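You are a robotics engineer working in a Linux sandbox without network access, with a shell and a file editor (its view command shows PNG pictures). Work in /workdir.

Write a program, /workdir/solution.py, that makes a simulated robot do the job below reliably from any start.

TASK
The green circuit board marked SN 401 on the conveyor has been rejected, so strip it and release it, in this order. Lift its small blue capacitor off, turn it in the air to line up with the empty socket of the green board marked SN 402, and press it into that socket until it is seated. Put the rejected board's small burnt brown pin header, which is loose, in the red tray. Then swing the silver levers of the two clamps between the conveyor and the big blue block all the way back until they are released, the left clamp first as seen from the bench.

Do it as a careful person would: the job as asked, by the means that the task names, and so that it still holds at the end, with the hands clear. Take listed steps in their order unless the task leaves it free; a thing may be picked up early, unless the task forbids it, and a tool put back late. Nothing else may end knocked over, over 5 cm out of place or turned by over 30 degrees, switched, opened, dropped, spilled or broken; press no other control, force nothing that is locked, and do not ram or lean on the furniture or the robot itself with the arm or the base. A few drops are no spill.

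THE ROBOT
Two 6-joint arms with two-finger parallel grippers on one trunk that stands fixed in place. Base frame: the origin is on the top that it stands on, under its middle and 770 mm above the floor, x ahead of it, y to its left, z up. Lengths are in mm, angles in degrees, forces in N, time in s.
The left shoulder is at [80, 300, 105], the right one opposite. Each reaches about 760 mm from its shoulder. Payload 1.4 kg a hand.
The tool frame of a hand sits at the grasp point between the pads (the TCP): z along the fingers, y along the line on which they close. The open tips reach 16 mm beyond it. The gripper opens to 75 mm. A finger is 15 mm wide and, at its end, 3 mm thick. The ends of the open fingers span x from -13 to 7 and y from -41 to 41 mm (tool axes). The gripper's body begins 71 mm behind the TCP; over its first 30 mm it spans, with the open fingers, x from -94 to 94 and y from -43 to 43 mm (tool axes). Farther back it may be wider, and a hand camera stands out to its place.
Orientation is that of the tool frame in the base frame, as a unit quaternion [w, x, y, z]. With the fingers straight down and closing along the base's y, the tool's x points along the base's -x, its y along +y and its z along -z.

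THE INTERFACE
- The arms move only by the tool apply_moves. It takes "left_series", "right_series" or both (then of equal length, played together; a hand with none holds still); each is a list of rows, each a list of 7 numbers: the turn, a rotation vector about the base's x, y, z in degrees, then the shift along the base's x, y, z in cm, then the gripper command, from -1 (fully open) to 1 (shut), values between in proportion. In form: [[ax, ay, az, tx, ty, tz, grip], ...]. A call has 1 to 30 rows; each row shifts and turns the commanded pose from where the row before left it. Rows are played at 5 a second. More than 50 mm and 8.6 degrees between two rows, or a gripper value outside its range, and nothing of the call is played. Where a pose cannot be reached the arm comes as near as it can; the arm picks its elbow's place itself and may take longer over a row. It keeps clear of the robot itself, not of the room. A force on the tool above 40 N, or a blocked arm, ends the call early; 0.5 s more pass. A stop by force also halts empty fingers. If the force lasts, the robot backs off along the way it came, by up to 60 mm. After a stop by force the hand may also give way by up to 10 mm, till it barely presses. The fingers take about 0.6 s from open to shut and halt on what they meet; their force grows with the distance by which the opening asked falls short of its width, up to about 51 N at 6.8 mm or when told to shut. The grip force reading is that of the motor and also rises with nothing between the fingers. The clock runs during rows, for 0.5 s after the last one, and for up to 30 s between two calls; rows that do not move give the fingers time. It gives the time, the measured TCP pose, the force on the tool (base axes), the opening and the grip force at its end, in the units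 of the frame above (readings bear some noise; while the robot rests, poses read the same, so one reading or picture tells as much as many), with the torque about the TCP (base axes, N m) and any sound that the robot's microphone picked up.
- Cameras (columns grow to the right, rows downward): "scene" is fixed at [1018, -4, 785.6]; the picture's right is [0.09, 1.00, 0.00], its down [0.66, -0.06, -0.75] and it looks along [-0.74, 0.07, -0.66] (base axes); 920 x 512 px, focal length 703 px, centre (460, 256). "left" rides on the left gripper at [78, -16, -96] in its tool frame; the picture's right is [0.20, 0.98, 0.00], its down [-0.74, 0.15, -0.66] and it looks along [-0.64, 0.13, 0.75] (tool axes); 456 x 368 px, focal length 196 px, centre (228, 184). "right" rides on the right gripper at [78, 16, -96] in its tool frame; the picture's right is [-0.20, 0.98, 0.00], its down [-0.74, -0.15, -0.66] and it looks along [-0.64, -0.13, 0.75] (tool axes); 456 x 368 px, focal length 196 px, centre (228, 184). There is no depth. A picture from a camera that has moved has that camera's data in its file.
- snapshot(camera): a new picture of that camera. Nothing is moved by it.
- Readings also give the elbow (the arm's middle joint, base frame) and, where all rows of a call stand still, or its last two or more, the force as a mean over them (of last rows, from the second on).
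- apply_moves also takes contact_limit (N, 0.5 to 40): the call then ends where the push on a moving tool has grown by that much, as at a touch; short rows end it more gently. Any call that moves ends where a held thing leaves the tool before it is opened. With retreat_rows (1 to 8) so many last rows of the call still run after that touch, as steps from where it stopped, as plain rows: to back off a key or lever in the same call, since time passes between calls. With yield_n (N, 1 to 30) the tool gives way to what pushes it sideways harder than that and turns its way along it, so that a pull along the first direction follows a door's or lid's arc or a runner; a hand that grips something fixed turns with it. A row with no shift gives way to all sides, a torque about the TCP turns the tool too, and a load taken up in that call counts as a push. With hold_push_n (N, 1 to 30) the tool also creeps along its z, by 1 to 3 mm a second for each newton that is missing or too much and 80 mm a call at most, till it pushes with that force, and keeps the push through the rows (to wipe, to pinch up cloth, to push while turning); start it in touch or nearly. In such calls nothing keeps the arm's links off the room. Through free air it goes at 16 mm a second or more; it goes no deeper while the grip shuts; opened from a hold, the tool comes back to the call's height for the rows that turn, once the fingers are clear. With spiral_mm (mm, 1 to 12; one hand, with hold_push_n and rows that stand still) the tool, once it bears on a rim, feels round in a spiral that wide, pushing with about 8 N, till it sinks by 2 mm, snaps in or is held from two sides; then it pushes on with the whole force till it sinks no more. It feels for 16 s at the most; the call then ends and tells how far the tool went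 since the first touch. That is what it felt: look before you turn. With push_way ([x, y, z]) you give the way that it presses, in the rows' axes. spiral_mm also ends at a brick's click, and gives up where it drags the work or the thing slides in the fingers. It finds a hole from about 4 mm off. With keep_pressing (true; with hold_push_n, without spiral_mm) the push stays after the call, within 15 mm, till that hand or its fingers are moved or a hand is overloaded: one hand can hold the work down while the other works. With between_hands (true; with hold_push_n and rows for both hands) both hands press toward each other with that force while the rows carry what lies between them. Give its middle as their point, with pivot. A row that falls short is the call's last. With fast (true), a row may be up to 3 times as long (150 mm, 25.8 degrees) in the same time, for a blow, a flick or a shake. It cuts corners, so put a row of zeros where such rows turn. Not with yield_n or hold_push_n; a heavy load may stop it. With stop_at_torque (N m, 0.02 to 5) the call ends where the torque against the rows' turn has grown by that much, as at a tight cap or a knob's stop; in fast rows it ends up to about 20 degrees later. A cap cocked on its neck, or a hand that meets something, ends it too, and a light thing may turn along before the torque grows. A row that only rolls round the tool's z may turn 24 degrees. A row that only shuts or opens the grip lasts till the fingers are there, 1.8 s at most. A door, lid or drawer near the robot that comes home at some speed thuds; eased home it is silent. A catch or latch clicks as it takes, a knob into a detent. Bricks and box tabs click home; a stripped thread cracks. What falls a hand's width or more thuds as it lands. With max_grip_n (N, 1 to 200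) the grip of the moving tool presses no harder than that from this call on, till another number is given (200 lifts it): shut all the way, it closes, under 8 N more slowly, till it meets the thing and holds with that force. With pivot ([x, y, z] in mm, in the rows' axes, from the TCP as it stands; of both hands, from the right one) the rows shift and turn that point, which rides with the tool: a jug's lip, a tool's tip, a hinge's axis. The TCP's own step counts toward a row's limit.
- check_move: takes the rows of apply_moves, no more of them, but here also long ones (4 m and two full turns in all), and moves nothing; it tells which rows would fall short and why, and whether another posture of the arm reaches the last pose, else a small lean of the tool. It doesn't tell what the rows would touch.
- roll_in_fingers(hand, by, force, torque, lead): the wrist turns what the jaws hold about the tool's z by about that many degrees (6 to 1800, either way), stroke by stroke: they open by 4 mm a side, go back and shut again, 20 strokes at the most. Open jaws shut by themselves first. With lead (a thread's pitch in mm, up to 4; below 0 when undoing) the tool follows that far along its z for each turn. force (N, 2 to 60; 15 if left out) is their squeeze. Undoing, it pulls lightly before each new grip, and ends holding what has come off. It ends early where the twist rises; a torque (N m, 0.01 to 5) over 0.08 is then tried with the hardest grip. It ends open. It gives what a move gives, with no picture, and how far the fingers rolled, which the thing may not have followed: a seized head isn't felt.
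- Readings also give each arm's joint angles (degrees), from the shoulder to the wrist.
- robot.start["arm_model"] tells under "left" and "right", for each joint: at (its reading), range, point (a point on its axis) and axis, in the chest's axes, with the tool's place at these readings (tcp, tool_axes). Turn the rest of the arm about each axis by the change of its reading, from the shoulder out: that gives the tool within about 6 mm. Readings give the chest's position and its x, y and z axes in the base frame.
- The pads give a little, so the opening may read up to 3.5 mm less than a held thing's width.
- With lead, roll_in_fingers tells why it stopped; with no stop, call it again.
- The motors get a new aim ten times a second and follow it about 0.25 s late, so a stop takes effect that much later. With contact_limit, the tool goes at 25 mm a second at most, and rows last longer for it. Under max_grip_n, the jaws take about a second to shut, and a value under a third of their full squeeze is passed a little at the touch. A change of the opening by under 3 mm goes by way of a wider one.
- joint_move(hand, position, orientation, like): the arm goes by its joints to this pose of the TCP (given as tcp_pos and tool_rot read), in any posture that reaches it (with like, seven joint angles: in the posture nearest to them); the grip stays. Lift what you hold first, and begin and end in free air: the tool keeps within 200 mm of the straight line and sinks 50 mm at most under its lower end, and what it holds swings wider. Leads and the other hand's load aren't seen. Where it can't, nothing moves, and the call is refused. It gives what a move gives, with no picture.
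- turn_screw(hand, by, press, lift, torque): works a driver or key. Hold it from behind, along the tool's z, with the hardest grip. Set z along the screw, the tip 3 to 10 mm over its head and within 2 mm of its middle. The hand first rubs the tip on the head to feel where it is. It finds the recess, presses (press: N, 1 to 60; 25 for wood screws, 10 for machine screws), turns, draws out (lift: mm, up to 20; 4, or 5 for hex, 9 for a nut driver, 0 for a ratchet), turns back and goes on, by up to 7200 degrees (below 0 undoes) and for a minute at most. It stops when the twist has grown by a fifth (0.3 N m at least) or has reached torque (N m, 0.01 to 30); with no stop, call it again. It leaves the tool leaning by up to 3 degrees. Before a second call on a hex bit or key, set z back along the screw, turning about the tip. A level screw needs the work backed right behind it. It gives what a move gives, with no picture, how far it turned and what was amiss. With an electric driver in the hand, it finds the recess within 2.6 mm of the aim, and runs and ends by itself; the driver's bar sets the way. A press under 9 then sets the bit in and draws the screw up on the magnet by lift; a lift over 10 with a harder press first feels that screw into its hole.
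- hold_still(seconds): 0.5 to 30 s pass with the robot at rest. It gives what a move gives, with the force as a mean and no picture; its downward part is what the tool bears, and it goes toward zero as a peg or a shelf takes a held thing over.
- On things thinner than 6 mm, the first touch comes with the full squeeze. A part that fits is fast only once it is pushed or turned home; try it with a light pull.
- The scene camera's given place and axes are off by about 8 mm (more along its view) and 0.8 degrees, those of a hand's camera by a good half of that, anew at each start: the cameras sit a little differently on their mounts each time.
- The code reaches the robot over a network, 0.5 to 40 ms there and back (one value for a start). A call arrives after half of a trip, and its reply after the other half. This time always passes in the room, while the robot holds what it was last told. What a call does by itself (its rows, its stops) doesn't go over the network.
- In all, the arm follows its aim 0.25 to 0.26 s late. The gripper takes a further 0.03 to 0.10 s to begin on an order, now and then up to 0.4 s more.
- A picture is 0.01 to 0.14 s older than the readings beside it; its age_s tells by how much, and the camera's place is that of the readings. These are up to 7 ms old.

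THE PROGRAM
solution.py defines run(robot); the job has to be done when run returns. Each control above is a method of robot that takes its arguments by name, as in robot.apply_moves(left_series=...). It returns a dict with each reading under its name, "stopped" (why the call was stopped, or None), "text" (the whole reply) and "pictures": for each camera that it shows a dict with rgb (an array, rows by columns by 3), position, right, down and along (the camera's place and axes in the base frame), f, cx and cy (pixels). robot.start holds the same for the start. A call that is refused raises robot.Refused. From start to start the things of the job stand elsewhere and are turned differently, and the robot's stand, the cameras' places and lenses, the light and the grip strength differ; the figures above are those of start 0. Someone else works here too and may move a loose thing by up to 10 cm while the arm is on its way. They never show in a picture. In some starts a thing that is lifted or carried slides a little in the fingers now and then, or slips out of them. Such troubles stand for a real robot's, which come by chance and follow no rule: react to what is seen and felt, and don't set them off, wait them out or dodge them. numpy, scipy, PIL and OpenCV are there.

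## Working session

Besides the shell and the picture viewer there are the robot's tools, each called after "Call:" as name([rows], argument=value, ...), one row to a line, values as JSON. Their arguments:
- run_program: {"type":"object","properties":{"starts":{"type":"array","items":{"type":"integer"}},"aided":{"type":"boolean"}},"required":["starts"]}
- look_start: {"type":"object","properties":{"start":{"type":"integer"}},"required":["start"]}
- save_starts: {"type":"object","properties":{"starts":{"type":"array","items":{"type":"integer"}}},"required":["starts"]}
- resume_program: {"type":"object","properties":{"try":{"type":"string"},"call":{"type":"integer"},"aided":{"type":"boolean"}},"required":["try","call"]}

Start 0 reads:
time: 0.0
left_tcp_pos: [397.0, 296.9, 132.7]
left_tool_rot: [-0.002, -0.002, 1.0, -0.003]
left_ft_force: [-1.1, -0.5, 0.9]
left_torque: [-0.02, 0.02, 0.02]
left_gripper_width: 75.0
left_gripper_force: 0.1
left_joint angles: [0.3, 24.9, 0.0, 72.4, 82.9, 89.6, 0.5]
left_elbow: [191.0, 299.0, 344.0]
right_tcp_pos: [398.3, -297.6, 130.9]
right_tool_rot: [0.001, 0.002, 1.0, 0.003]
right_ft_force: [-0.5, 0.5, -0.6]
right_torque: [-0.03, -0.02, -0.02]
right_gripper_width: 75.0
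right_gripper_force: 0.0
right_joint angles: [0.2, 24.9, 0.0, 72.8, 82.2, 89.7, 0.4]
right_elbow: [191.0, -299.1, 345.1]
chest position: [0.0, 0.1, 104.9]
chest axes: [[1.0, 0.0, 0.0], [0.0, 1.0, 0.0], [0.0, 0.0, 1.0]]
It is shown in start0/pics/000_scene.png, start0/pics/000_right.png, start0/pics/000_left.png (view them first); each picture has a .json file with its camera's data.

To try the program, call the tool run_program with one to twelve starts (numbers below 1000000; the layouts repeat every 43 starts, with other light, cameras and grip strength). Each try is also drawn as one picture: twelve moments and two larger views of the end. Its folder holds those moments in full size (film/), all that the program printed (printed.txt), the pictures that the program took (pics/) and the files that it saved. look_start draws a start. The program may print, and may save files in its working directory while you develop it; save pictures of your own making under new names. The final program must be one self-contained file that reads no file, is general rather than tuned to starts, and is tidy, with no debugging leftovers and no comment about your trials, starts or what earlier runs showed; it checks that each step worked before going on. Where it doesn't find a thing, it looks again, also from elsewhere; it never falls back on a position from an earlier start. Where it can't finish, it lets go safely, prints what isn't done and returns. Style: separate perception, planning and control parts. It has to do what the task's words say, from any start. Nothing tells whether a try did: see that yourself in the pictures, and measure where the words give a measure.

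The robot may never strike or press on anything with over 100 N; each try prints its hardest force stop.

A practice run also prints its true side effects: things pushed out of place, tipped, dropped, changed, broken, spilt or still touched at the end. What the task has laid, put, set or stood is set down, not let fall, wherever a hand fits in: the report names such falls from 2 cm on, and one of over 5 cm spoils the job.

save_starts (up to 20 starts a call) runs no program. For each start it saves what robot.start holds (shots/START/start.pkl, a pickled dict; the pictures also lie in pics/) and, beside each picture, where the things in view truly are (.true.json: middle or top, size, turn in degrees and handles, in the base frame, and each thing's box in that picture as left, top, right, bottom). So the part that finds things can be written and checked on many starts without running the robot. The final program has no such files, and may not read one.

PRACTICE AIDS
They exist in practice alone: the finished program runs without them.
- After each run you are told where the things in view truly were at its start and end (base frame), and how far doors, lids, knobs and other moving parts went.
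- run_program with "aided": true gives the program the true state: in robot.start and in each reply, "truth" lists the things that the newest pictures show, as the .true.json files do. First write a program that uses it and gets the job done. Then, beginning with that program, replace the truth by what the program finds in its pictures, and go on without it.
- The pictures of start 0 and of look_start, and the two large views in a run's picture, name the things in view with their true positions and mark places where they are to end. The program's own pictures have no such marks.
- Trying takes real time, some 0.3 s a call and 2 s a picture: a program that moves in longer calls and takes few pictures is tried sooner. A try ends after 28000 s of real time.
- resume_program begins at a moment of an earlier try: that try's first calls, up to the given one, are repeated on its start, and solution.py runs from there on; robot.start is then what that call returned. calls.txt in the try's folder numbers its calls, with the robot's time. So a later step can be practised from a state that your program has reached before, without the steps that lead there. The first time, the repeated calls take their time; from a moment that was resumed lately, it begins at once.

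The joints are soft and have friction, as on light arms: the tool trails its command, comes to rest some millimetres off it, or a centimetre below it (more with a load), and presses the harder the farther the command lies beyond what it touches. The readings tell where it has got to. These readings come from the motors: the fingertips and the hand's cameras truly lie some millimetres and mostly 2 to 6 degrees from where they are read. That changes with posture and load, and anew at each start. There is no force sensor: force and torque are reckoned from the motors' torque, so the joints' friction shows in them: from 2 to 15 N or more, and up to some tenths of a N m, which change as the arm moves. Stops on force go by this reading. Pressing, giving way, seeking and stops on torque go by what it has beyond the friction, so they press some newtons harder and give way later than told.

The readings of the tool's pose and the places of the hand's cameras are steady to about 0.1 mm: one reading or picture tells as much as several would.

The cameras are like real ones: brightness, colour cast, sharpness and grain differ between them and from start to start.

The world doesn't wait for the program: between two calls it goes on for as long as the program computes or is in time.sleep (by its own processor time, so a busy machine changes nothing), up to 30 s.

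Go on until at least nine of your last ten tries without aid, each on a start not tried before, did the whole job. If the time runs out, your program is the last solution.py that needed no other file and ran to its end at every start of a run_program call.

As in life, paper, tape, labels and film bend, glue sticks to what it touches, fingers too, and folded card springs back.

```bash
cd /workdir; ls -laR . | head -50; cat start0/pics/*.json; nproc; free -g; python3 -V; python3 -c "import cv2, scipy, numpy; print(cv2.__version__, scipy.__version__, numpy.__version__)"; pip list 2>/dev/null
```

```text
.:
total 16
drwxr-xr-x  4 agent agent 4096 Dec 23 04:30 .
drwxr-xr-x 22 root  root  4096 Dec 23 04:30 ..
drwxr-xr-x  2 agent agent 4096 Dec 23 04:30 pics
drwxr-xr-x  3 agent agent 4096 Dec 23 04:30 start0

./pics:
total 8
drwxr-xr-x 2 agent agent 4096 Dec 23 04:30 .
drwxr-xr-x 4 agent agent 4096 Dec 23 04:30 ..

./start0:
total 12
drwxr-xr-x 3 agent agent 4096 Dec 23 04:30 .
drwxr-xr-x 4 agent agent 4096 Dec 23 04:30 ..
drwxr-xr-x 2 agent agent 4096 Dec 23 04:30 pics

./start0/pics:
total 1156
drwxr-xr-x 2 agent agent   4096 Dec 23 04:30 .
drwxr-xr-x 3 agent agent   4096 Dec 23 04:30 ..
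-rw-r--r-- 1 agent agent    196 Jan  1  1970 000_left.json
-rw-r--r-- 1 agent agent 259625 Jan  1  1970 000_left.png
-rw-r--r-- 1 agent agent    196 Jan  1  1970 000_right.json
-rw-r--r-- 1 agent agent 200338 Jan  1  1970 000_right.png
-rw-r--r-- 1 agent agent    193 Jan  1  1970 000_scene.json
-rw-r--r-- 1 agent agent 698980 Jan  1  1970 000_scene.png
{"position": [319.5, 281.6, 229.2], "right": [-0.2063, 0.9785, -0.0074], "down": [0.7394, 0.1607, 0.6539], "along": [0.6409, 0.1295, -0.7565], "f": 195.5, "cx": 228.0, "cy": 184.0, "age_s": 0.036}{"position": [320.6, -282.1, 227.0], "right": [0.207, 0.9784, 0.0046], "down": [0.7356, -0.1587, 0.6586], "along": [0.6451, -0.1329, -0.7524], "f": 195.5, "cx": 228.0, "cy": 184.0, "age_s": 0.048}{"position": [1018.0, -4.0, 785.6], "right": [0.0911, 0.9958, 0.0], "down": [0.6621, -0.0606, -0.747], "along": [-0.7439, 0.0681, -0.6649], "f": 703.4, "cx": 460.0, "cy": 256.0, "age_s": 0.098}2
               total        used        free      shared  buff/cache   available
Mem:               3           0           3           0           0           3
Swap:              0           0           0
Python 3.13.15
4.12.0 1.16.1 2.3.5
```

View /workdir/start0/pics/000_scene.png

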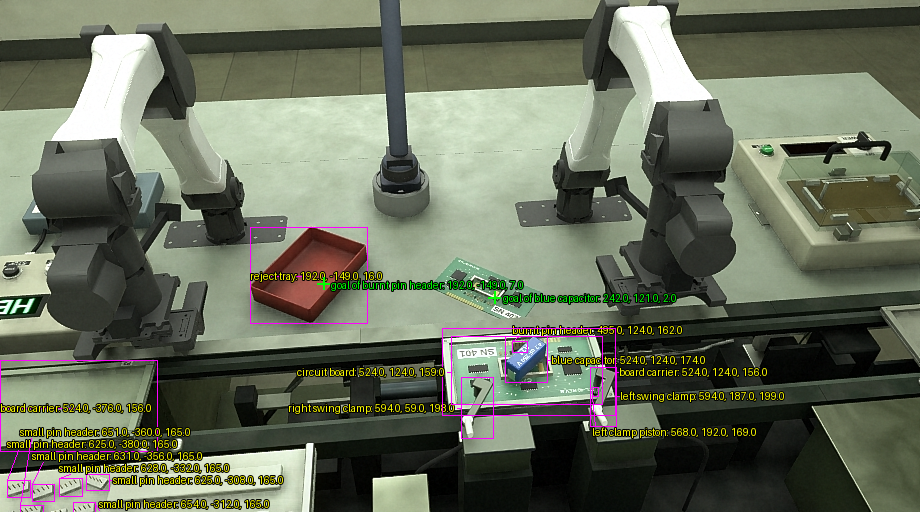

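View /workdir/start0/pics/000_left.png

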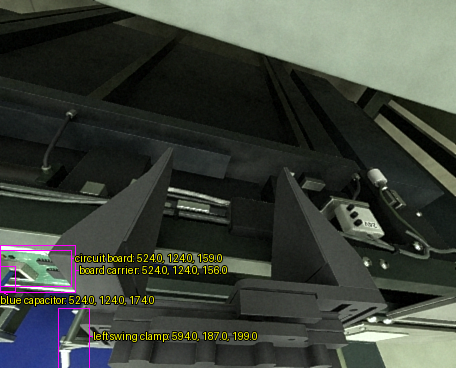

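View /workdir/start0/pics/000_right.png

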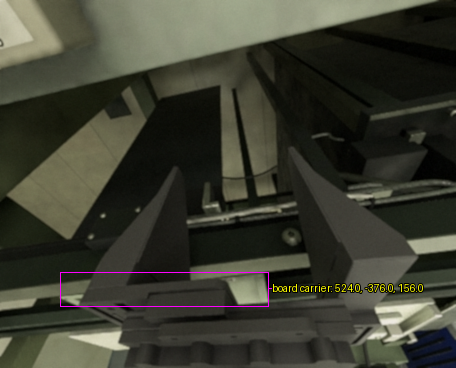

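Call:
save_starts(starts=[0,1,2,3,4,5,6,7,8,9,10,11,12,13,14,15,16,17,18,19])

```text
shots/0: start.pkl, pics/000_scene.true.json, pics/000_right.true.json, pics/000_left.true.json
shots/1: start.pkl, pics/000_scene.true.json, pics/000_right.true.json, pics/000_left.true.json
shots/2: start.pkl, pics/000_scene.true.json, pics/000_right.true.json, pics/000_left.true.json
shots/3: start.pkl, pics/000_scene.true.json, pics/000_right.true.json, pics/000_left.true.json
shots/4: start.pkl, pics/000_scene.true.json, pics/000_right.true.json, pics/000_left.true.json
shots/5: start.pkl, pics/000_scene.true.json, pics/000_right.true.json, pics/000_left.true.json
shots/6: start.pkl, pics/000_scene.true.json, pics/000_right.true.json, pics/000_left.true.json
shots/7: start.pkl, pics/000_scene.true.json, pics/000_right.true.json, pics/000_left.true.json
shots/8: start.pkl, pics/000_scene.true.json, pics/000_right.true.json, pics/000_left.true.json
shots/9: start.pkl, pics/000_scene.true.json, pics/000_right.true.json, pics/000_left.true.json
shots/10: start.pkl, pics/000_scene.true.json, pics/000_right.true.json, pics/000_left.true.json
shots/11: start.pkl, pics/000_scene.true.json, pics/000_right.true.json, pics/000_left.true.json
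shots/12: start.pkl, pics/000_scene.true.json, pics/000_right.true.json, pics/000_left.true.json
shots/13: start.pkl, pics/000_scene.true.json, pics/000_right.true.json, pics/000_left.true.json
shots/14: start.pkl, pics/000_scene.true.json, pics/000_right.true.json, pics/000_left.true.json
shots/15: start.pkl, pics/000_scene.true.json, pics/000_right.true.json, pics/000_left.true.json
shots/16: start.pkl, pics/000_scene.true.json, pics/000_right.true.json, pics/000_left.true.json
shots/17: start.pkl, pics/000_scene.true.json, pics/000_right.true.json, pics/000_left.true.json
shots/18: start.pkl, pics/000_scene.true.json, pics/000_right.true.json, pics/000_left.true.json
shots/19: start.pkl, pics/000_scene.true.json, pics/000_right.true.json, pics/000_left.true.json
```

Call:
look_start(start=1)

```text
time: 0.0
left_tcp_pos: [398.6, 297.7, 132.0]
left_tool_rot: [0.002, -0.002, 1.0, -0.002]
left_ft_force: [0.1, -0.1, -0.5]
left_torque: [-0.02, -0.03, 0.0]
left_gripper_width: 74.9
left_gripper_force: 0.1
left_joint angles: [0.2, 24.9, 0.0, 72.5, 82.4, 89.8, 0.4]
left_elbow: [191.2, 299.2, 344.9]
right_tcp_pos: [396.9, -297.4, 131.3]
right_tool_rot: [-0.002, 0.001, 1.0, 0.002]
right_ft_force: [-0.6, -0.4, 1.2]
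right_torque: [0.01, 0.01, -0.02]
right_gripper_width: 74.9
right_gripper_force: 0.1
right_joint angles: [0.2, 24.9, 0.0, 72.8, 82.6, 89.7, 0.4]
right_elbow: [191.1, -298.8, 344.9]
chest position: [0.0, -0.0, 105.1]
chest axes: [[1.0, 0.0, 0.0], [0.0, 1.0, 0.0], [0.0, 0.0, 1.0]]
pictures: runs/002_start1/pics/000_scene.png, runs/002_start1/pics/000_right.png, runs/002_start1/pics/000_left.png
```

```bash
cd /workdir; ls -R shots/0 runs; cat shots/0/pics/000_scene.true.json | python3 -m json.tool | head -400; python3 - <<'E'
import pickle
s=pickle.load(open('shots/0/start.pkl','rb'))
for k,v in s.items():
    if k!='pictures': print(k,':',v)
for k,v in s['pictures'].items():
    print(k,{a:(b if a!='rgb' else b.shape) for a,b in v.items()})
E
```

```text
runs:
002_start1

runs/002_start1:
pics

runs/002_start1/pics:
000_left.json
000_left.png
000_right.json
000_right.png
000_scene.json
000_scene.png

shots/0:
pics
start.pkl

shots/0/pics:
000_left.json
000_left.png
000_left.true.json
000_right.json
000_right.png
000_right.true.json
000_scene.json
000_scene.png
000_scene.true.json
{
    "time_s": 0.0,
    "things": [
        {
            "name": "blue capacitor",
            "centre": [
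                524.0,
                124.0,
                174.0
            ],
            "size": [
                50.0,
                19.0,
                22.0
            ],
            "yaw": -48.0,
            "tilt": 0,
            "foot_top_z": [
                163.0,
                185.0
            ],
            "box": [
                505,
                336,
                547,
                382
            ]
        },
        {
            "name": "board SN 402 socket",
            "top": [
                242.0,
                121.0,
                2.0
            ],
            "size": [
                52.0,
                21.0
            ],
            "yaw": 53.0
        },
        {
            "name": "burnt pin header",
            "centre": [
                495.0,
                124.0,
                162.0
            ],
            "size": [
                18.0,
                10.0,
                11.0
            ],
            "yaw": -90.0,
            "tilt": 0,
            "foot_top_z": [
                157.0,
                168.0
            ],
            "box": [
                512,
                341,
                527,
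                352
            ]
        },
        {
            "name": "reject tray",
            "centre": [
                192.0,
                -149.0,
                16.0
            ],
            "size": [
                160.0,
                110.0,
                32.0
            ],
            "yaw": -32.0,
            "tilt": 0,
            "foot_top_z": [
                0.0,
                32.0
            ],
            "box": [
                250,
                227,
                367,
                323
            ]
        },
        {
            "name": "left swing clamp",
            "centre": [
                594.0,
                187.0,
                199.0
            ],
            "handles": [
                [
                    634.0,
                    176.0,
                    212.0
                ]
            ],
            "moves": "turns",
            "axis": [
                0.0,
                0.0,
                1.0
            ],
            "pivot": [
                617.0,
                176.0,
                198.0
            ],
            "now": 58.0,
            "shut_open": [
                0.0,
                58.0
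            ],
            "box": [
                590,
                367,
                616,
                426
            ]
        },
        {
            "name": "right swing clamp",
            "centre": [
                594.0,
                59.0,
                198.0
            ],
            "handles": [
                [
                    634.0,
                    48.0,
                    210.0
                ]
            ],
            "moves": "turns",
            "axis": [
                0.0,
                0.0,
                1.0
            ],
            "pivot": [
                617.0,
                49.0,
                196.0
            ],
            "now": 58.0,
            "shut_open": [
                0.0,
                58.0
            ],
            "box": [
                461,
                377,
                493,
                438
            ]
        },
        {
            "name": "board carrier",
            "centre": [
                524.0,
                -376.0,
                156.0
            ],
            "size": [
                178.0,
                100.0,
                9.0
            ],
            "yaw": -90.0,
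            "tilt": 0,
            "foot_top_z": [
                151.0,
                160.0
            ],
            "box": [
                0,
                360,
                157,
                451
            ]
        },
        {
            "name": "left clamp piston",
            "centre": [
                568.0,
                192.0,
                169.0
            ],
            "moves": "slides",
            "axis": [
                0.0,
                0.0,
                -1.0
            ],
            "now": 1.6,
            "shut_open": [
                0.0,
                4.0
            ],
            "box": [
                592,
                387,
                598,
                396
            ]
        },
        {
            "name": "board carrier",
            "centre": [
                524.0,
                124.0,
                156.0
            ],
            "size": [
                178.0,
                100.0,
                9.0
            ],
            "yaw": -90.0,
            "tilt": 0,
            "foot_top_z": [
                151.0,
                160.0
            ],
            "box": [
                442,
                328,
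                615,
                415
            ]
        },
        {
            "name": "circuit board",
            "centre": [
                524.0,
                124.0,
                159.0
            ],
            "size": [
                158.0,
                82.0,
                8.0
            ],
            "yaw": -90.0,
            "tilt": 0,
            "foot_top_z": [
                155.0,
                163.0
            ],
            "box": [
                451,
                336,
                602,
                404
            ]
        },
        {
            "name": "small pin header",
            "centre": [
                625.0,
                -308.0,
                165.0
            ],
            "size": [
                18.0,
                10.0,
                11.0
            ],
            "yaw": -115.0,
            "tilt": 0,
            "foot_top_z": [
                160.0,
                171.0
            ],
            "box": [
                86,
                474,
                109,
                490
            ]
        },
        {
            "name": "small pin header",
            "centre": [
                628.0,
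                -332.0,
                165.0
            ],
            "size": [
                18.0,
                10.0,
                11.0
            ],
            "yaw": -68.0,
            "tilt": 0,
            "foot_top_z": [
                160.0,
                171.0
            ],
            "box": [
                59,
                478,
                82,
                496
            ]
        },
        {
            "name": "small pin header",
            "centre": [
                631.0,
                -356.0,
                165.0
            ],
            "size": [
                18.0,
                10.0,
                11.0
            ],
            "yaw": -71.0,
            "tilt": 0,
            "foot_top_z": [
                160.0,
                171.0
            ],
            "box": [
                32,
                484,
                54,
                501
            ]
        },
        {
            "name": "small pin header",
            "centre": [
                625.0,
                -380.0,
                165.0
            ],
            "size": [
                18.0,
                10.0,
                11.0
            ],
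            "yaw": -74.0,
            "tilt": 0,
            "foot_top_z": [
                160.0,
                171.0
            ],
            "box": [
                7,
                480,
                30,
                497
            ]
        },
        {
            "name": "small pin header",
            "centre": [
                654.0,
                -312.0,
                165.0
            ],
            "size": [
                18.0,
                10.0,
                11.0
            ],
            "yaw": -77.0,
            "tilt": 0,
            "foot_top_z": [
                160.0,
                171.0
            ],
            "box": [
                73,
                502,
                95,
                512
            ]
        },
        {
            "name": "small pin header",
            "centre": [
                651.0,
                -360.0,
                165.0
            ],
            "size": [
                18.0,
                10.0,
stopped : None
text : time: 0.0
left_tcp_pos: [397.0, 296.9, 132.7]
left_tool_rot: [-0.002, -0.002, 1.0, -0.003]
left_ft_force: [-1.1, -0.5, 0.9]
left_torque: [-0.02, 0.02, 0.02]
left_gripper_width: 75.0
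left_gripper_force: 0.1
left_joint angles: [0.3, 24.9, 0.0, 72.4, 82.9, 89.6, 0.5]
left_elbow: [191.0, 299.0, 344.0]
right_tcp_pos: [398.3, -297.6, 130.9]
right_tool_rot: [0.001, 0.002, 1.0, 0.003]
right_ft_force: [-0.5, 0.5, -0.6]
right_torque: [-0.03, -0.02, -0.02]
right_gripper_width: 75.0
right_gripper_force: 0.0
right_joint angles: [0.2, 24.9, 0.0, 72.8, 82.2, 89.7, 0.4]
right_elbow: [191.0, -299.1, 345.1]
chest position: [0.0, 0.1, 104.9]
chest axes: [[1.0, 0.0, 0.0], [0.0, 1.0, 0.0], [0.0, 0.0, 1.0]]
time : 0.0
left_tcp_pos : [397.0, 296.9, 132.7]
left_tool_rot : [-0.002, -0.002, 1.0, -0.003]
left_ft_force : [-1.1, -0.5, 0.9]
left_torque : [-0.02, 0.02, 0.02]
left_gripper_width : 75.0
left_gripper_force : 0.1
left_joint angles : [0.3, 24.9, 0.0, 72.4, 82.9, 89.6, 0.5]
left_elbow : [191.0, 299.0, 344.0]
right_tcp_pos : [398.3, -297.6, 130.9]
right_tool_rot : [0.001, 0.002, 1.0, 0.003]
right_ft_force : [-0.5, 0.5, -0.6]
right_torque : [-0.03, -0.02, -0.02]
right_gripper_width : 75.0
right_gripper_force : 0.0
right_joint angles : [0.2, 24.9, 0.0, 72.8, 82.2, 89.7, 0.4]
right_elbow : [191.0, -299.1, 345.1]
chest position : [0.0, 0.1, 104.9]
chest axes : [[1.0, 0.0, 0.0], [0.0, 1.0, 0.0], [0.0, 0.0, 1.0]]
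arm_model : {'left': {'at': [0.28, 24.92, 0.0, 72.4, 82.86, 89.6, 0.46], 'range': [[-148.0, 173.0], [-88.0, 118.0], [0.0, 0.0], [2.0, 175.0], [-88.0, 88.0], [2.0, 178.0], [-118.0, 118.0]], 'point': [[60.0, 300.0, -40.9], [80.0, 299.9, 0.0], [80.0, 299.9, 0.0], [191.3, 299.3, 239.4], [441.9, 298.1, 267.7], [481.2, 298.0, 193.6], [441.5, 297.9, 158.4]], 'axis': [[0.0, 0.0, -1.0], [0.0048, 1.0, 0.0], [0.0, 0.0, 0.0], [0.0048, 1.0, 0.0], [0.0048, 1.0, 0.0], [1.0, -0.0048, -0.0033], [0.0033, 0.0069, 1.0]], 'slides': [False, False, False, False, False, False, False], 'tcp': [397.1, 296.9, 27.6], 'tool_axes': [[-1.0, -0.0033, 0.0033], [-0.0033, 1.0, -0.0069], [-0.0033, -0.0069, -1.0]]}, 'right': {'at': [0.22, 24.87, 0.0, 72.81, 82.21, 89.71, 0.45], 'range': [[-148.0, 173.0], [-88.0, 118.0], [0.0, 0.0], [2.0, 175.0], [-88.0, 88.0], [2.0, 178.0], [-118.0, 118.0]], 'point': [[60.0, -300.0, -40.9], [80.0, -299.9, 0.0], [80.0, -299.9, 0.0], [191.0, -299.5, 239.6], [441.8, -298.5, 266.3], [481.5, -298.4, 192.4], [442.1, -298.3, 157.0]], 'axis': [[0.0, 0.0, 1.0], [-0.0039, 1.0, 0.0], [0.0, 0.0, 0.0], [-0.0039, 1.0, 0.0], [-0.0039, 1.0, 0.0], [-1.0, -0.0039, -0.0021], [0.0021, 0.005, -1.0]], 'slides': [False, False, False, False, False, False, False], 'tcp': [398.3, -297.5, 25.9], 'tool_axes': [[-1.0, 0.004, -0.0021], [0.0039, 1.0, 0.005], [0.0021, 0.005, -1.0]]}}
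scene {'position': array([1018. ,   -4. ,  785.6]), 'right': array([0.0911, 0.9958, 0.    ]), 'down': array([ 0.6621, -0.0606, -0.747 ]), 'along': array([-0.7439,  0.0681, -0.6649]), 'f': 703.4, 'cx': 460.0, 'cy': 256.0, 'age_s': 0.098, 'rgb': (512, 920, 3)}
right {'position': array([ 320.6, -282.1,  227. ]), 'right': array([0.207 , 0.9784, 0.0046]), 'down': array([ 0.7356, -0.1587,  0.6586]), 'along': array([ 0.6451, -0.1329, -0.7524]), 'f': 195.5, 'cx': 228.0, 'cy': 184.0, 'age_s': 0.048, 'rgb': (368, 456, 3)}
left {'position': array([319.5, 281.6, 229.2]), 'right': array([-0.2063,  0.9785, -0.0074]), 'down': array([0.7394, 0.1607, 0.6539]), 'along': array([ 0.6409,  0.1295, -0.7565]), 'f': 195.5, 'cx': 228.0, 'cy': 184.0, 'age_s': 0.036, 'rgb': (368, 456, 3)}
```

View /workdir/runs/002_start1/pics/000_scene.png

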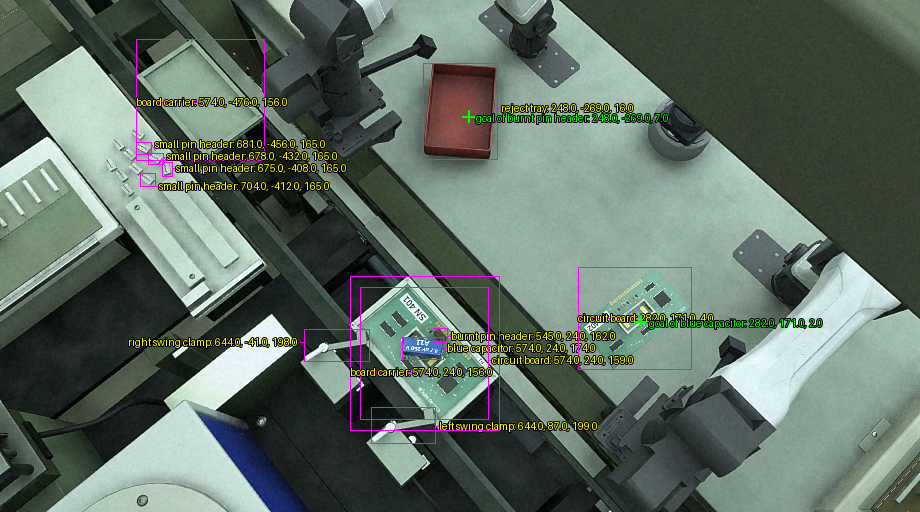

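Call:
save_starts(starts=[20,21,22,23,24,25,26,27,28,29,30,31,32,33,34,35,36,37,38,39])

```text
shots/20: start.pkl, pics/000_scene.true.json, pics/000_right.true.json, pics/000_left.true.json
shots/21: start.pkl, pics/000_scene.true.json, pics/000_right.true.json, pics/000_left.true.json
shots/22: start.pkl, pics/000_scene.true.json, pics/000_right.true.json, pics/000_left.true.json
shots/23: start.pkl, pics/000_scene.true.json, pics/000_right.true.json, pics/000_left.true.json
shots/24: start.pkl, pics/000_scene.true.json, pics/000_right.true.json, pics/000_left.true.json
shots/25: start.pkl, pics/000_scene.true.json, pics/000_right.true.json, pics/000_left.true.json
shots/26: start.pkl, pics/000_scene.true.json, pics/000_right.true.json, pics/000_left.true.json
shots/27: start.pkl, pics/000_scene.true.json, pics/000_right.true.json, pics/000_left.true.json
shots/28: start.pkl, pics/000_scene.true.json, pics/000_right.true.json, pics/000_left.true.json
shots/29: start.pkl, pics/000_scene.true.json, pics/000_right.true.json, pics/000_left.true.json
shots/30: start.pkl, pics/000_scene.true.json, pics/000_right.true.json, pics/000_left.true.json
shots/31: start.pkl, pics/000_scene.true.json, pics/000_right.true.json, pics/000_left.true.json
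shots/32: start.pkl, pics/000_scene.true.json, pics/000_right.true.json, pics/000_left.true.json
shots/33: start.pkl, pics/000_scene.true.json, pics/000_right.true.json, pics/000_left.true.json
shots/34: start.pkl, pics/000_scene.true.json, pics/000_right.true.json, pics/000_left.true.json
shots/35: start.pkl, pics/000_scene.true.json, pics/000_right.true.json, pics/000_left.true.json
shots/36: start.pkl, pics/000_scene.true.json, pics/000_right.true.json, pics/000_left.true.json
shots/37: start.pkl, pics/000_scene.true.json, pics/000_right.true.json, pics/000_left.true.json
shots/38: start.pkl, pics/000_scene.true.json, pics/000_right.true.json, pics/000_left.true.json
shots/39: start.pkl, pics/000_scene.true.json, pics/000_right.true.json, pics/000_left.true.json
```

Call:
save_starts(starts=[40,41,42,43,44,45,46,47,48,49,50,51,52,53,54,55,56,57,58,59])

```text
shots/40: start.pkl, pics/000_scene.true.json, pics/000_right.true.json, pics/000_left.true.json
shots/41: start.pkl, pics/000_scene.true.json, pics/000_right.true.json, pics/000_left.true.json
shots/42: start.pkl, pics/000_scene.true.json, pics/000_right.true.json, pics/000_left.true.json
shots/43: start.pkl, pics/000_scene.true.json, pics/000_right.true.json, pics/000_left.true.json
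shots/44: start.pkl, pics/000_scene.true.json, pics/000_right.true.json, pics/000_left.true.json
shots/45: start.pkl, pics/000_scene.true.json, pics/000_right.true.json, pics/000_left.true.json
shots/46: start.pkl, pics/000_scene.true.json, pics/000_right.true.json, pics/000_left.true.json
shots/47: start.pkl, pics/000_scene.true.json, pics/000_right.true.json, pics/000_left.true.json
shots/48: start.pkl, pics/000_scene.true.json, pics/000_right.true.json, pics/000_left.true.json
shots/49: start.pkl, pics/000_scene.true.json, pics/000_right.true.json, pics/000_left.true.json
shots/50: start.pkl, pics/000_scene.true.json, pics/000_right.true.json, pics/000_left.true.json
shots/51: start.pkl, pics/000_scene.true.json, pics/000_right.true.json, pics/000_left.true.json
shots/52: start.pkl, pics/000_scene.true.json, pics/000_right.true.json, pics/000_left.true.json
shots/53: start.pkl, pics/000_scene.true.json, pics/000_right.true.json, pics/000_left.true.json
shots/54: start.pkl, pics/000_scene.true.json, pics/000_right.true.json, pics/000_left.true.json
shots/55: start.pkl, pics/000_scene.true.json, pics/000_right.true.json, pics/000_left.true.json
shots/56: start.pkl, pics/000_scene.true.json, pics/000_right.true.json, pics/000_left.true.json
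shots/57: start.pkl, pics/000_scene.true.json, pics/000_right.true.json, pics/000_left.true.json
shots/58: start.pkl, pics/000_scene.true.json, pics/000_right.true.json, pics/000_left.true.json
shots/59: start.pkl, pics/000_scene.true.json, pics/000_right.true.json, pics/000_left.true.json
```

```bash
cd /workdir; cat > summ.py <<'E'
import pickle,json,sys,glob,os
import numpy as np
for s in sorted(int(os.path.basename(p)) for p in glob.glob('shots/*')):
    st=pickle.load(open(f'shots/{s}/start.pkl','rb'))
    T={}
    for c in ['scene','left','right']:
        for t in json.load(open(f'shots/{s}/pics/000_{c}.true.json'))['things']:
            T.setdefault(t['name'],[])
            if all(u.get('centre')!=t.get('centre') for u in T[t['name']]): T[t['name']].append(t)
    def f(n):
        if n not in T: return '--'
        return ' '.join(str([int(v) for v in t.get('centre',t.get('top'))])+'@'+str(t.get('yaw',t.get('now'))) for t in T[n])
    p=st['pictures']['scene']
    print(s,'cam',p['position'].round(),p['f'],p['rgb'].shape[:2],'cap',f('blue capacitor'),'sock',f('board SN 402 socket'),'hdr',f('burnt pin header'),'tray',f('reject tray'),'L',T.get('left swing clamp',[{}])[0].get('pivot'),'R',T.get('right swing clamp',[{}])[0].get('pivot'))
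E
python3 summ.py
```

```text
0 cam [1018.   -4.  786.] 703.4 (512, 920) cap [524, 124, 174]@-48.0 sock [242, 121, 2]@53.0 hdr [495, 124, 162]@-90.0 tray [192, -149, 16]@-32.0 L [617.0, 176.0, 198.0] R [617.0, 49.0, 196.0]
1 cam [ 666.  190. 1048.] 703.4 (512, 920) cap [574, 24, 174]@-48.0 sock [282, 171, 2]@-5.0 hdr [545, 24, 162]@-90.0 tray [248, -269, 16]@-136.0 L [667.0, 76.0, 198.0] R [667.0, -51.0, 196.0]
2 cam [ 99. 368. 902.] 616.8 (512, 920) cap [574, 124, 174]@-48.0 sock [287, 63, 2]@-61.0 hdr [545, 124, 162]@-90.0 tray [315, -224, 16]@95.0 L [667.0, 176.0, 198.0] R [667.0, 49.0, 196.0]
3 cam [737. 423. 884.] 703.4 (512, 920) cap [524, 74, 174]@-48.0 sock [276, 47, 2]@130.0 hdr [495, 74, 162]@-90.0 tray [221, -294, 16]@-111.0 L [617.0, 126.0, 198.0] R [617.0, -1.0, 196.0]
4 cam [802. 307. 920.] 703.4 (512, 920) cap [574, 74, 174]@-48.0 sock [262, 141, 2]@149.0 hdr [545, 74, 162]@-90.0 tray [247, -155, 16]@-159.0 L [667.0, 126.0, 198.0] R [667.0, -1.0, 196.0]
5 cam [ 994. -396.  786.] 703.4 (512, 920) cap [524, 74, 174]@-48.0 sock -- hdr [495, 74, 162]@-90.0 tray [266, 185, 16]@6.0 L [617.0, 126.0, 198.0] R [617.0, -1.0, 196.0]
6 cam [ 920. -176.  865.] 703.4 (512, 920) cap [574, 24, 174]@-48.0 sock [331, 223, 2]@132.0 hdr [545, 24, 162]@-90.0 tray [259, -116, 16]@35.0 L [667.0, 76.0, 198.0] R [667.0, -51.0, 196.0]
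7 cam [ 696. -382.  893.] 703.4 (512, 920) cap [524, 74, 174]@-48.0 sock [209, 142, 2]@-1.0 hdr [495, 74, 162]@-90.0 tray [272, -89, 16]@37.0 L [617.0, 126.0, 198.0] R [617.0, -1.0, 196.0]
8 cam [1055.  -94.  763.] 703.4 (512, 920) cap [524, 74, 174]@-48.0 sock [211, 71, 2]@-40.0 hdr [495, 74, 162]@-90.0 tray [219, -221, 16]@0.0 L [617.0, 126.0, 198.0] R [617.0, -1.0, 196.0]
9 cam [ 843. -290.  856.] 703.4 (512, 920) cap [524, 74, 174]@-48.0 sock [206, 107, 2]@62.0 hdr [495, 74, 162]@-90.0 tray [230, -108, 16]@-16.0 L [617.0, 126.0, 198.0] R [617.0, -1.0, 196.0]
10 cam [1093.  -36.  702.] 703.4 (512, 920) cap [524, 124, 174]@-48.0 sock [205, 252, 2]@-90.0 hdr [495, 124, 162]@-90.0 tray [196, 29, 16]@82.0 L [617.0, 176.0, 198.0] R [617.0, 49.0, 196.0]
11 cam [861. 337. 851.] 703.4 (512, 920) cap [574, 24, 174]@-48.0 sock [113, 80, 2]@-90.0 hdr [545, 24, 162]@-90.0 tray [241, -204, 16]@-93.0 L [667.0, 76.0, 198.0] R [667.0, -51.0, 196.0]
12 cam [814. 435. 854.] 703.4 (512, 920) cap [574, 74, 174]@-48.0 sock [273, 132, 2]@-22.0 hdr [545, 74, 162]@-90.0 tray [322, -235, 16]@-52.0 L [667.0, 126.0, 198.0] R [667.0, -1.0, 196.0]
13 cam [ 885. -116.  861.] 703.4 (512, 920) cap [524, 24, 174]@-48.0 sock [285, 193, 2]@-92.0 hdr [495, 24, 162]@-90.0 tray [262, -76, 16]@41.0 L [617.0, 76.0, 198.0] R [617.0, -51.0, 196.0]
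14 cam [ 895. -425.  794.] 691.8 (512, 920) cap [574, 74, 174]@-48.0 sock [306, 130, 2]@-18.0 hdr [545, 74, 162]@-90.0 tray [305, -181, 16]@-20.0 L [667.0, 126.0, 198.0] R [667.0, -1.0, 196.0]
15 cam [1074.  -79.  746.] 703.4 (512, 920) cap [574, 74, 174]@-48.0 sock [99, 130, 2]@-90.0 hdr [545, 74, 162]@-90.0 tray [247, -74, 16]@27.0 L [667.0, 126.0, 198.0] R [667.0, -1.0, 196.0]
16 cam [920. 204. 870.] 703.4 (512, 920) cap [574, 74, 174]@-48.0 sock [311, 144, 2]@51.0 hdr [545, 74, 162]@-90.0 tray [272, -114, 16]@-122.0 L [667.0, 126.0, 198.0] R [667.0, -1.0, 196.0]
17 cam [929.  81. 941.] 703.4 (512, 920) cap [574, 124, 174]@-48.0 sock [324, 147, 2]@169.0 hdr [545, 124, 162]@-90.0 tray [251, -246, 16]@109.0 L [667.0, 176.0, 198.0] R [667.0, 49.0, 196.0]
18 cam [208. 482. 898.] 615.9 (512, 920) cap [524, 74, 174]@-48.0 sock [195, 10, 2]@-110.0 hdr [495, 74, 162]@-90.0 tray [246, -212, 16]@81.0 L [617.0, 126.0, 198.0] R [617.0, -1.0, 196.0]
19 cam [ 891. -325.  797.] 703.4 (512, 920) cap [524, 74, 174]@-48.0 sock [249, 73, 2]@77.0 hdr [495, 74, 162]@-90.0 tray [260, -129, 16]@54.0 L [617.0, 126.0, 198.0] R [617.0, -1.0, 196.0]
20 cam [1141. -152.  735.] 703.4 (512, 920) cap [574, 24, 174]@-48.0 sock [253, 262, 2]@3.0 hdr [545, 24, 162]@-90.0 tray [271, 36, 16]@-97.0 L [667.0, 76.0, 198.0] R [667.0, -51.0, 196.0]
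21 cam [991. -67. 816.] 703.4 (512, 920) cap [524, 124, 174]@-48.0 sock [238, 210, 2]@165.0 hdr [495, 124, 162]@-90.0 tray [218, -137, 16]@22.0 L [617.0, 176.0, 198.0] R [617.0, 49.0, 196.0]
22 cam [1026. -287.  656.] 703.4 (512, 920) cap [524, 74, 174]@-48.0 sock [227, 223, 2]@7.0 hdr [495, 74, 162]@-90.0 tray [209, -93, 16]@-16.0 L [617.0, 126.0, 198.0] R [617.0, -1.0, 196.0]
23 cam [ 736. -478.  941.] 646.4 (512, 920) cap [524, 24, 174]@-48.0 sock [253, 170, 2]@-106.0 hdr [495, 24, 162]@-90.0 tray [238, -342, 16]@-76.0 L [617.0, 76.0, 198.0] R [617.0, -51.0, 196.0]
24 cam [1049. -267.  708.] 703.4 (512, 920) cap [524, 74, 174]@-48.0 sock -- hdr [495, 74, 162]@-90.0 tray [267, -216, 16]@2.0 L [617.0, 126.0, 198.0] R [617.0, -1.0, 196.0]
25 cam [ 731. -336.  901.] 703.4 (512, 920) cap [524, 74, 174]@-48.0 sock [266, 27, 2]@163.0 hdr [495, 74, 162]@-90.0 tray [249, -150, 16]@-101.0 L [617.0, 126.0, 198.0] R [617.0, -1.0, 196.0]
26 cam [988. -12. 827.] 703.4 (512, 920) cap [524, 124, 174]@-48.0 sock [282, 85, 2]@170.0 hdr [495, 124, 162]@-90.0 tray [285, -171, 16]@122.0 L [617.0, 176.0, 198.0] R [617.0, 49.0, 196.0]
27 cam [1042. -119.  718.] 703.4 (512, 920) cap [524, 74, 174]@-48.0 sock [102, 130, 2]@-90.0 hdr [495, 74, 162]@-90.0 tray [199, -114, 16]@-135.0 L [617.0, 126.0, 198.0] R [617.0, -1.0, 196.0]
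28 cam [838. 543. 715.] 703.4 (512, 920) cap [524, 74, 174]@-48.0 sock [255, -29, 2]@39.0 hdr [495, 74, 162]@-90.0 tray [281, -308, 16]@169.0 L [617.0, 126.0, 198.0] R [617.0, -1.0, 196.0]
29 cam [ 750. -411.  942.] 703.4 (512, 920) cap [574, 74, 174]@-48.0 sock [254, 228, 2]@-57.0 hdr [545, 74, 162]@-90.0 tray [325, -55, 16]@166.0 L [667.0, 126.0, 198.0] R [667.0, -1.0, 196.0]
30 cam [761. 461. 869.] 703.4 (512, 920) cap [574, 74, 174]@-48.0 sock [342, 96, 2]@-64.0 hdr [545, 74, 162]@-90.0 tray [334, -297, 16]@-100.0 L [667.0, 126.0, 198.0] R [667.0, -1.0, 196.0]
31 cam [1040.   18.  733.] 703.4 (512, 920) cap [524, 74, 174]@-48.0 sock [85, 130, 2]@-90.0 hdr [495, 74, 162]@-90.0 tray [195, -38, 16]@-8.0 L [617.0, 126.0, 198.0] R [617.0, -1.0, 196.0]
32 cam [857. 384. 858.] 703.4 (512, 920) cap [574, 24, 174]@-48.0 sock -- hdr [545, 24, 162]@-90.0 tray [316, -220, 16]@-58.0 L [667.0, 76.0, 198.0] R [667.0, -51.0, 196.0]
33 cam [ 874. -442.  950.] 694.7 (512, 920) cap [574, 24, 174]@-48.0 sock [248, 66, 2]@-79.0 hdr [545, 24, 162]@-90.0 tray [292, -402, 16]@15.0 L [667.0, 76.0, 198.0] R [667.0, -51.0, 196.0]
34 cam [ 944. -300.  758.] 703.4 (512, 920) cap [524, 74, 174]@-48.0 sock [288, 81, 2]@54.0 hdr [495, 74, 162]@-90.0 tray [208, -116, 16]@-134.0 L [617.0, 126.0, 198.0] R [617.0, -1.0, 196.0]
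35 cam [ 888. -597.  667.] 703.4 (512, 920) cap [574, -76, 174]@-48.0 sock [243, 222, 2]@-127.0 hdr [545, -76, 162]@-90.0 tray [241, -246, 16]@-31.0 L [667.0, -24.0, 198.0] R [667.0, -151.0, 196.0]
36 cam [729. 355. 902.] 703.4 (512, 920) cap [524, 74, 174]@-48.0 sock [188, 68, 2]@-112.0 hdr [495, 74, 162]@-90.0 tray [220, -148, 16]@-32.0 L [617.0, 126.0, 198.0] R [617.0, -1.0, 196.0]
37 cam [1058. -101.  766.] 703.4 (512, 920) cap [524, 74, 174]@-48.0 sock [275, 121, 2]@-98.0 hdr [495, 74, 162]@-90.0 tray [270, -239, 16]@-132.0 L [617.0, 126.0, 198.0] R [617.0, -1.0, 196.0]
38 cam [ 740. -412.  875.] 703.4 (512, 920) cap [524, 74, 174]@-48.0 sock [197, 210, 2]@-58.0 hdr [495, 74, 162]@-90.0 tray [187, -161, 16]@-160.0 L [617.0, 126.0, 198.0] R [617.0, -1.0, 196.0]
39 cam [1051. -397.  716.] 703.4 (512, 920) cap [574, 24, 174]@-48.0 sock [337, 307, 2]@-128.0 hdr [545, 24, 162]@-90.0 tray [302, -40, 16]@-99.0 L [667.0, 76.0, 198.0] R [667.0, -51.0, 196.0]
40 cam [672. 442. 886.] 703.4 (512, 920) cap [524, 124, 174]@-48.0 sock [210, 81, 2]@114.0 hdr [495, 124, 162]@-90.0 tray [293, -131, 16]@71.0 L [617.0, 176.0, 198.0] R [617.0, 49.0, 196.0]
41 cam [ 218. -157. 1031.] 703.4 (512, 920) cap [524, 74, 174]@-48.0 sock [208, 170, 2]@167.0 hdr [495, 74, 162]@-90.0 tray [255, -1, 16]@-169.0 L [617.0, 126.0, 198.0] R [617.0, -1.0, 196.0]
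42 cam [693. 465. 839.] 703.4 (512, 920) cap [524, 74, 174]@-48.0 sock [285, 81, 2]@153.0 hdr [495, 74, 162]@-90.0 tray [258, -100, 16]@-148.0 L [617.0, 126.0, 198.0] R [617.0, -1.0, 196.0]
43 cam [989. -57. 817.] 703.4 (512, 920) cap [524, 124, 174]@-48.0 sock [242, 121, 2]@53.0 hdr [495, 124, 162]@-90.0 tray [192, -149, 16]@-32.0 L [617.0, 176.0, 198.0] R [617.0, 49.0, 196.0]
44 cam [903. 370. 842.] 703.4 (512, 920) cap [574, 24, 174]@-48.0 sock [282, 171, 2]@-5.0 hdr -- tray [248, -269, 16]@-136.0 L [667.0, 76.0, 198.0] R [667.0, -51.0, 196.0]
45 cam [754. 448. 886.] 703.4 (512, 920) cap [574, 124, 174]@-48.0 sock [287, 63, 2]@-61.0 hdr [545, 124, 162]@-90.0 tray [315, -224, 16]@95.0 L [667.0, 176.0, 198.0] R [667.0, 49.0, 196.0]
46 cam [728. 336. 945.] 703.4 (512, 920) cap [524, 74, 174]@-48.0 sock [276, 47, 2]@130.0 hdr [495, 74, 162]@-90.0 tray [221, -294, 16]@-111.0 L [617.0, 126.0, 198.0] R [617.0, -1.0, 196.0]
47 cam [926. 174. 866.] 703.4 (512, 920) cap [574, 74, 174]@-48.0 sock [262, 141, 2]@149.0 hdr [545, 74, 162]@-90.0 tray [247, -155, 16]@-159.0 L [667.0, 126.0, 198.0] R [667.0, -1.0, 196.0]
48 cam [ 724.  227. 1110.] 703.4 (512, 920) cap [524, 74, 174]@-48.0 sock [227, 428, 2]@59.0 hdr [495, 74, 162]@-90.0 tray [266, 185, 16]@6.0 L [617.0, 126.0, 198.0] R [617.0, -1.0, 196.0]
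49 cam [914. 135. 880.] 703.4 (512, 920) cap [574, 24, 174]@-48.0 sock [331, 223, 2]@132.0 hdr [545, 24, 162]@-90.0 tray [259, -116, 16]@35.0 L [667.0, 76.0, 198.0] R [667.0, -51.0, 196.0]
50 cam [1014. -320.  656.] 703.4 (512, 920) cap [524, 74, 174]@-48.0 sock [209, 142, 2]@-1.0 hdr [495, 74, 162]@-90.0 tray [272, -89, 16]@37.0 L [617.0, 126.0, 198.0] R [617.0, -1.0, 196.0]
51 cam [984.  39. 851.] 703.4 (512, 920) cap [524, 74, 174]@-48.0 sock [211, 71, 2]@-40.0 hdr [495, 74, 162]@-90.0 tray [219, -221, 16]@0.0 L [617.0, 126.0, 198.0] R [617.0, -1.0, 196.0]
52 cam [ 831. -481.  730.] 703.4 (512, 920) cap [524, 74, 174]@-48.0 sock [206, 107, 2]@62.0 hdr [495, 74, 162]@-90.0 tray [230, -108, 16]@-16.0 L [617.0, 126.0, 198.0] R [617.0, -1.0, 196.0]
53 cam [ 724. -378.  928.] 703.4 (512, 920) cap [524, 124, 174]@-48.0 sock [205, 252, 2]@-90.0 hdr [495, 124, 162]@-90.0 tray [196, 29, 16]@82.0 L [617.0, 176.0, 198.0] R [617.0, 49.0, 196.0]
54 cam [ 906. -279.  843.] 703.4 (512, 920) cap [574, 24, 174]@-48.0 sock [113, 80, 2]@-90.0 hdr [545, 24, 162]@-90.0 tray [241, -204, 16]@-93.0 L [667.0, 76.0, 198.0] R [667.0, -51.0, 196.0]
55 cam [849. 439. 829.] 703.4 (512, 920) cap [574, 74, 174]@-48.0 sock [273, 132, 2]@-22.0 hdr [545, 74, 162]@-90.0 tray [322, -235, 16]@-52.0 L [667.0, 126.0, 198.0] R [667.0, -1.0, 196.0]
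56 cam [ 974. -376.  639.] 703.4 (512, 920) cap [524, 24, 174]@-48.0 sock -- hdr [495, 24, 162]@-90.0 tray [262, -76, 16]@41.0 L [617.0, 76.0, 198.0] R [617.0, -51.0, 196.0]
57 cam [803. 345. 907.] 703.4 (512, 920) cap [574, 74, 174]@-48.0 sock [306, 130, 2]@-18.0 hdr [545, 74, 162]@-90.0 tray [305, -181, 16]@-20.0 L [667.0, 126.0, 198.0] R [667.0, -1.0, 196.0]
58 cam [1128. -114.  652.] 703.4 (512, 920) cap [574, 74, 174]@-48.0 sock [99, 130, 2]@-90.0 hdr [545, 74, 162]@-90.0 tray [247, -74, 16]@27.0 L [667.0, 126.0, 198.0] R [667.0, -1.0, 196.0]
59 cam [ 997. -328.  737.] 703.4 (512, 920) cap [574, 74, 174]@-48.0 sock [311, 144, 2]@51.0 hdr [545, 74, 162]@-90.0 tray [272, -114, 16]@-122.0 L [667.0, 126.0, 198.0] R [667.0, -1.0, 196.0]
```

```bash
cd /workdir; mkdir -p v; cat > mont.py <<'E'
import sys,cv2,numpy as np,pickle
def mont(ims,cols):
    h=max(i.shape[0] for i in ims);w=max(i.shape[1] for i in ims)
    rows=(len(ims)+cols-1)//cols
    M=np.zeros((rows*h,cols*w,3),np.uint8)
    for k,i in enumerate(ims):
        r,c=divmod(k,cols);M[r*h:r*h+i.shape[0],c*w:c*w+i.shape[1]]=i
    return M
def load(s): return pickle.load(open(f'shots/{s}/start.pkl','rb'))
def proj(p,P):
    d=np.asarray(P,float)-p['position']
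    return np.stack([p['cx']+p['f']*(d@p['right'])/(d@p['along']),p['cy']+p['f']*(d@p['down'])/(d@p['along'])],-1)
def lab(i,t):
    i=np.ascontiguousarray(i);cv2.putText(i,str(t),(4,16),0,0.55,(0,255,255),2);return i
E
python3 - <<'E'
from mont import *
ims=[lab(cv2.resize(load(s)['pictures']['scene']['rgb'][...,::-1],None,fx=.66,fy=.66,interpolation=cv2.INTER_AREA),s) for s in [2,3,5,10,11,18,24,31,32,35,41,48]]
cv2.imwrite('v/m.png',mont(ims,3))
im=load(0)['pictures']['scene']['rgb'][...,::-1]
cv2.imwrite('v/c.png',cv2.resize(im[240:460,400:680],None,fx=5,fy=5,interpolation=cv2.INTER_CUBIC))
E
```

```text
(no output)
```

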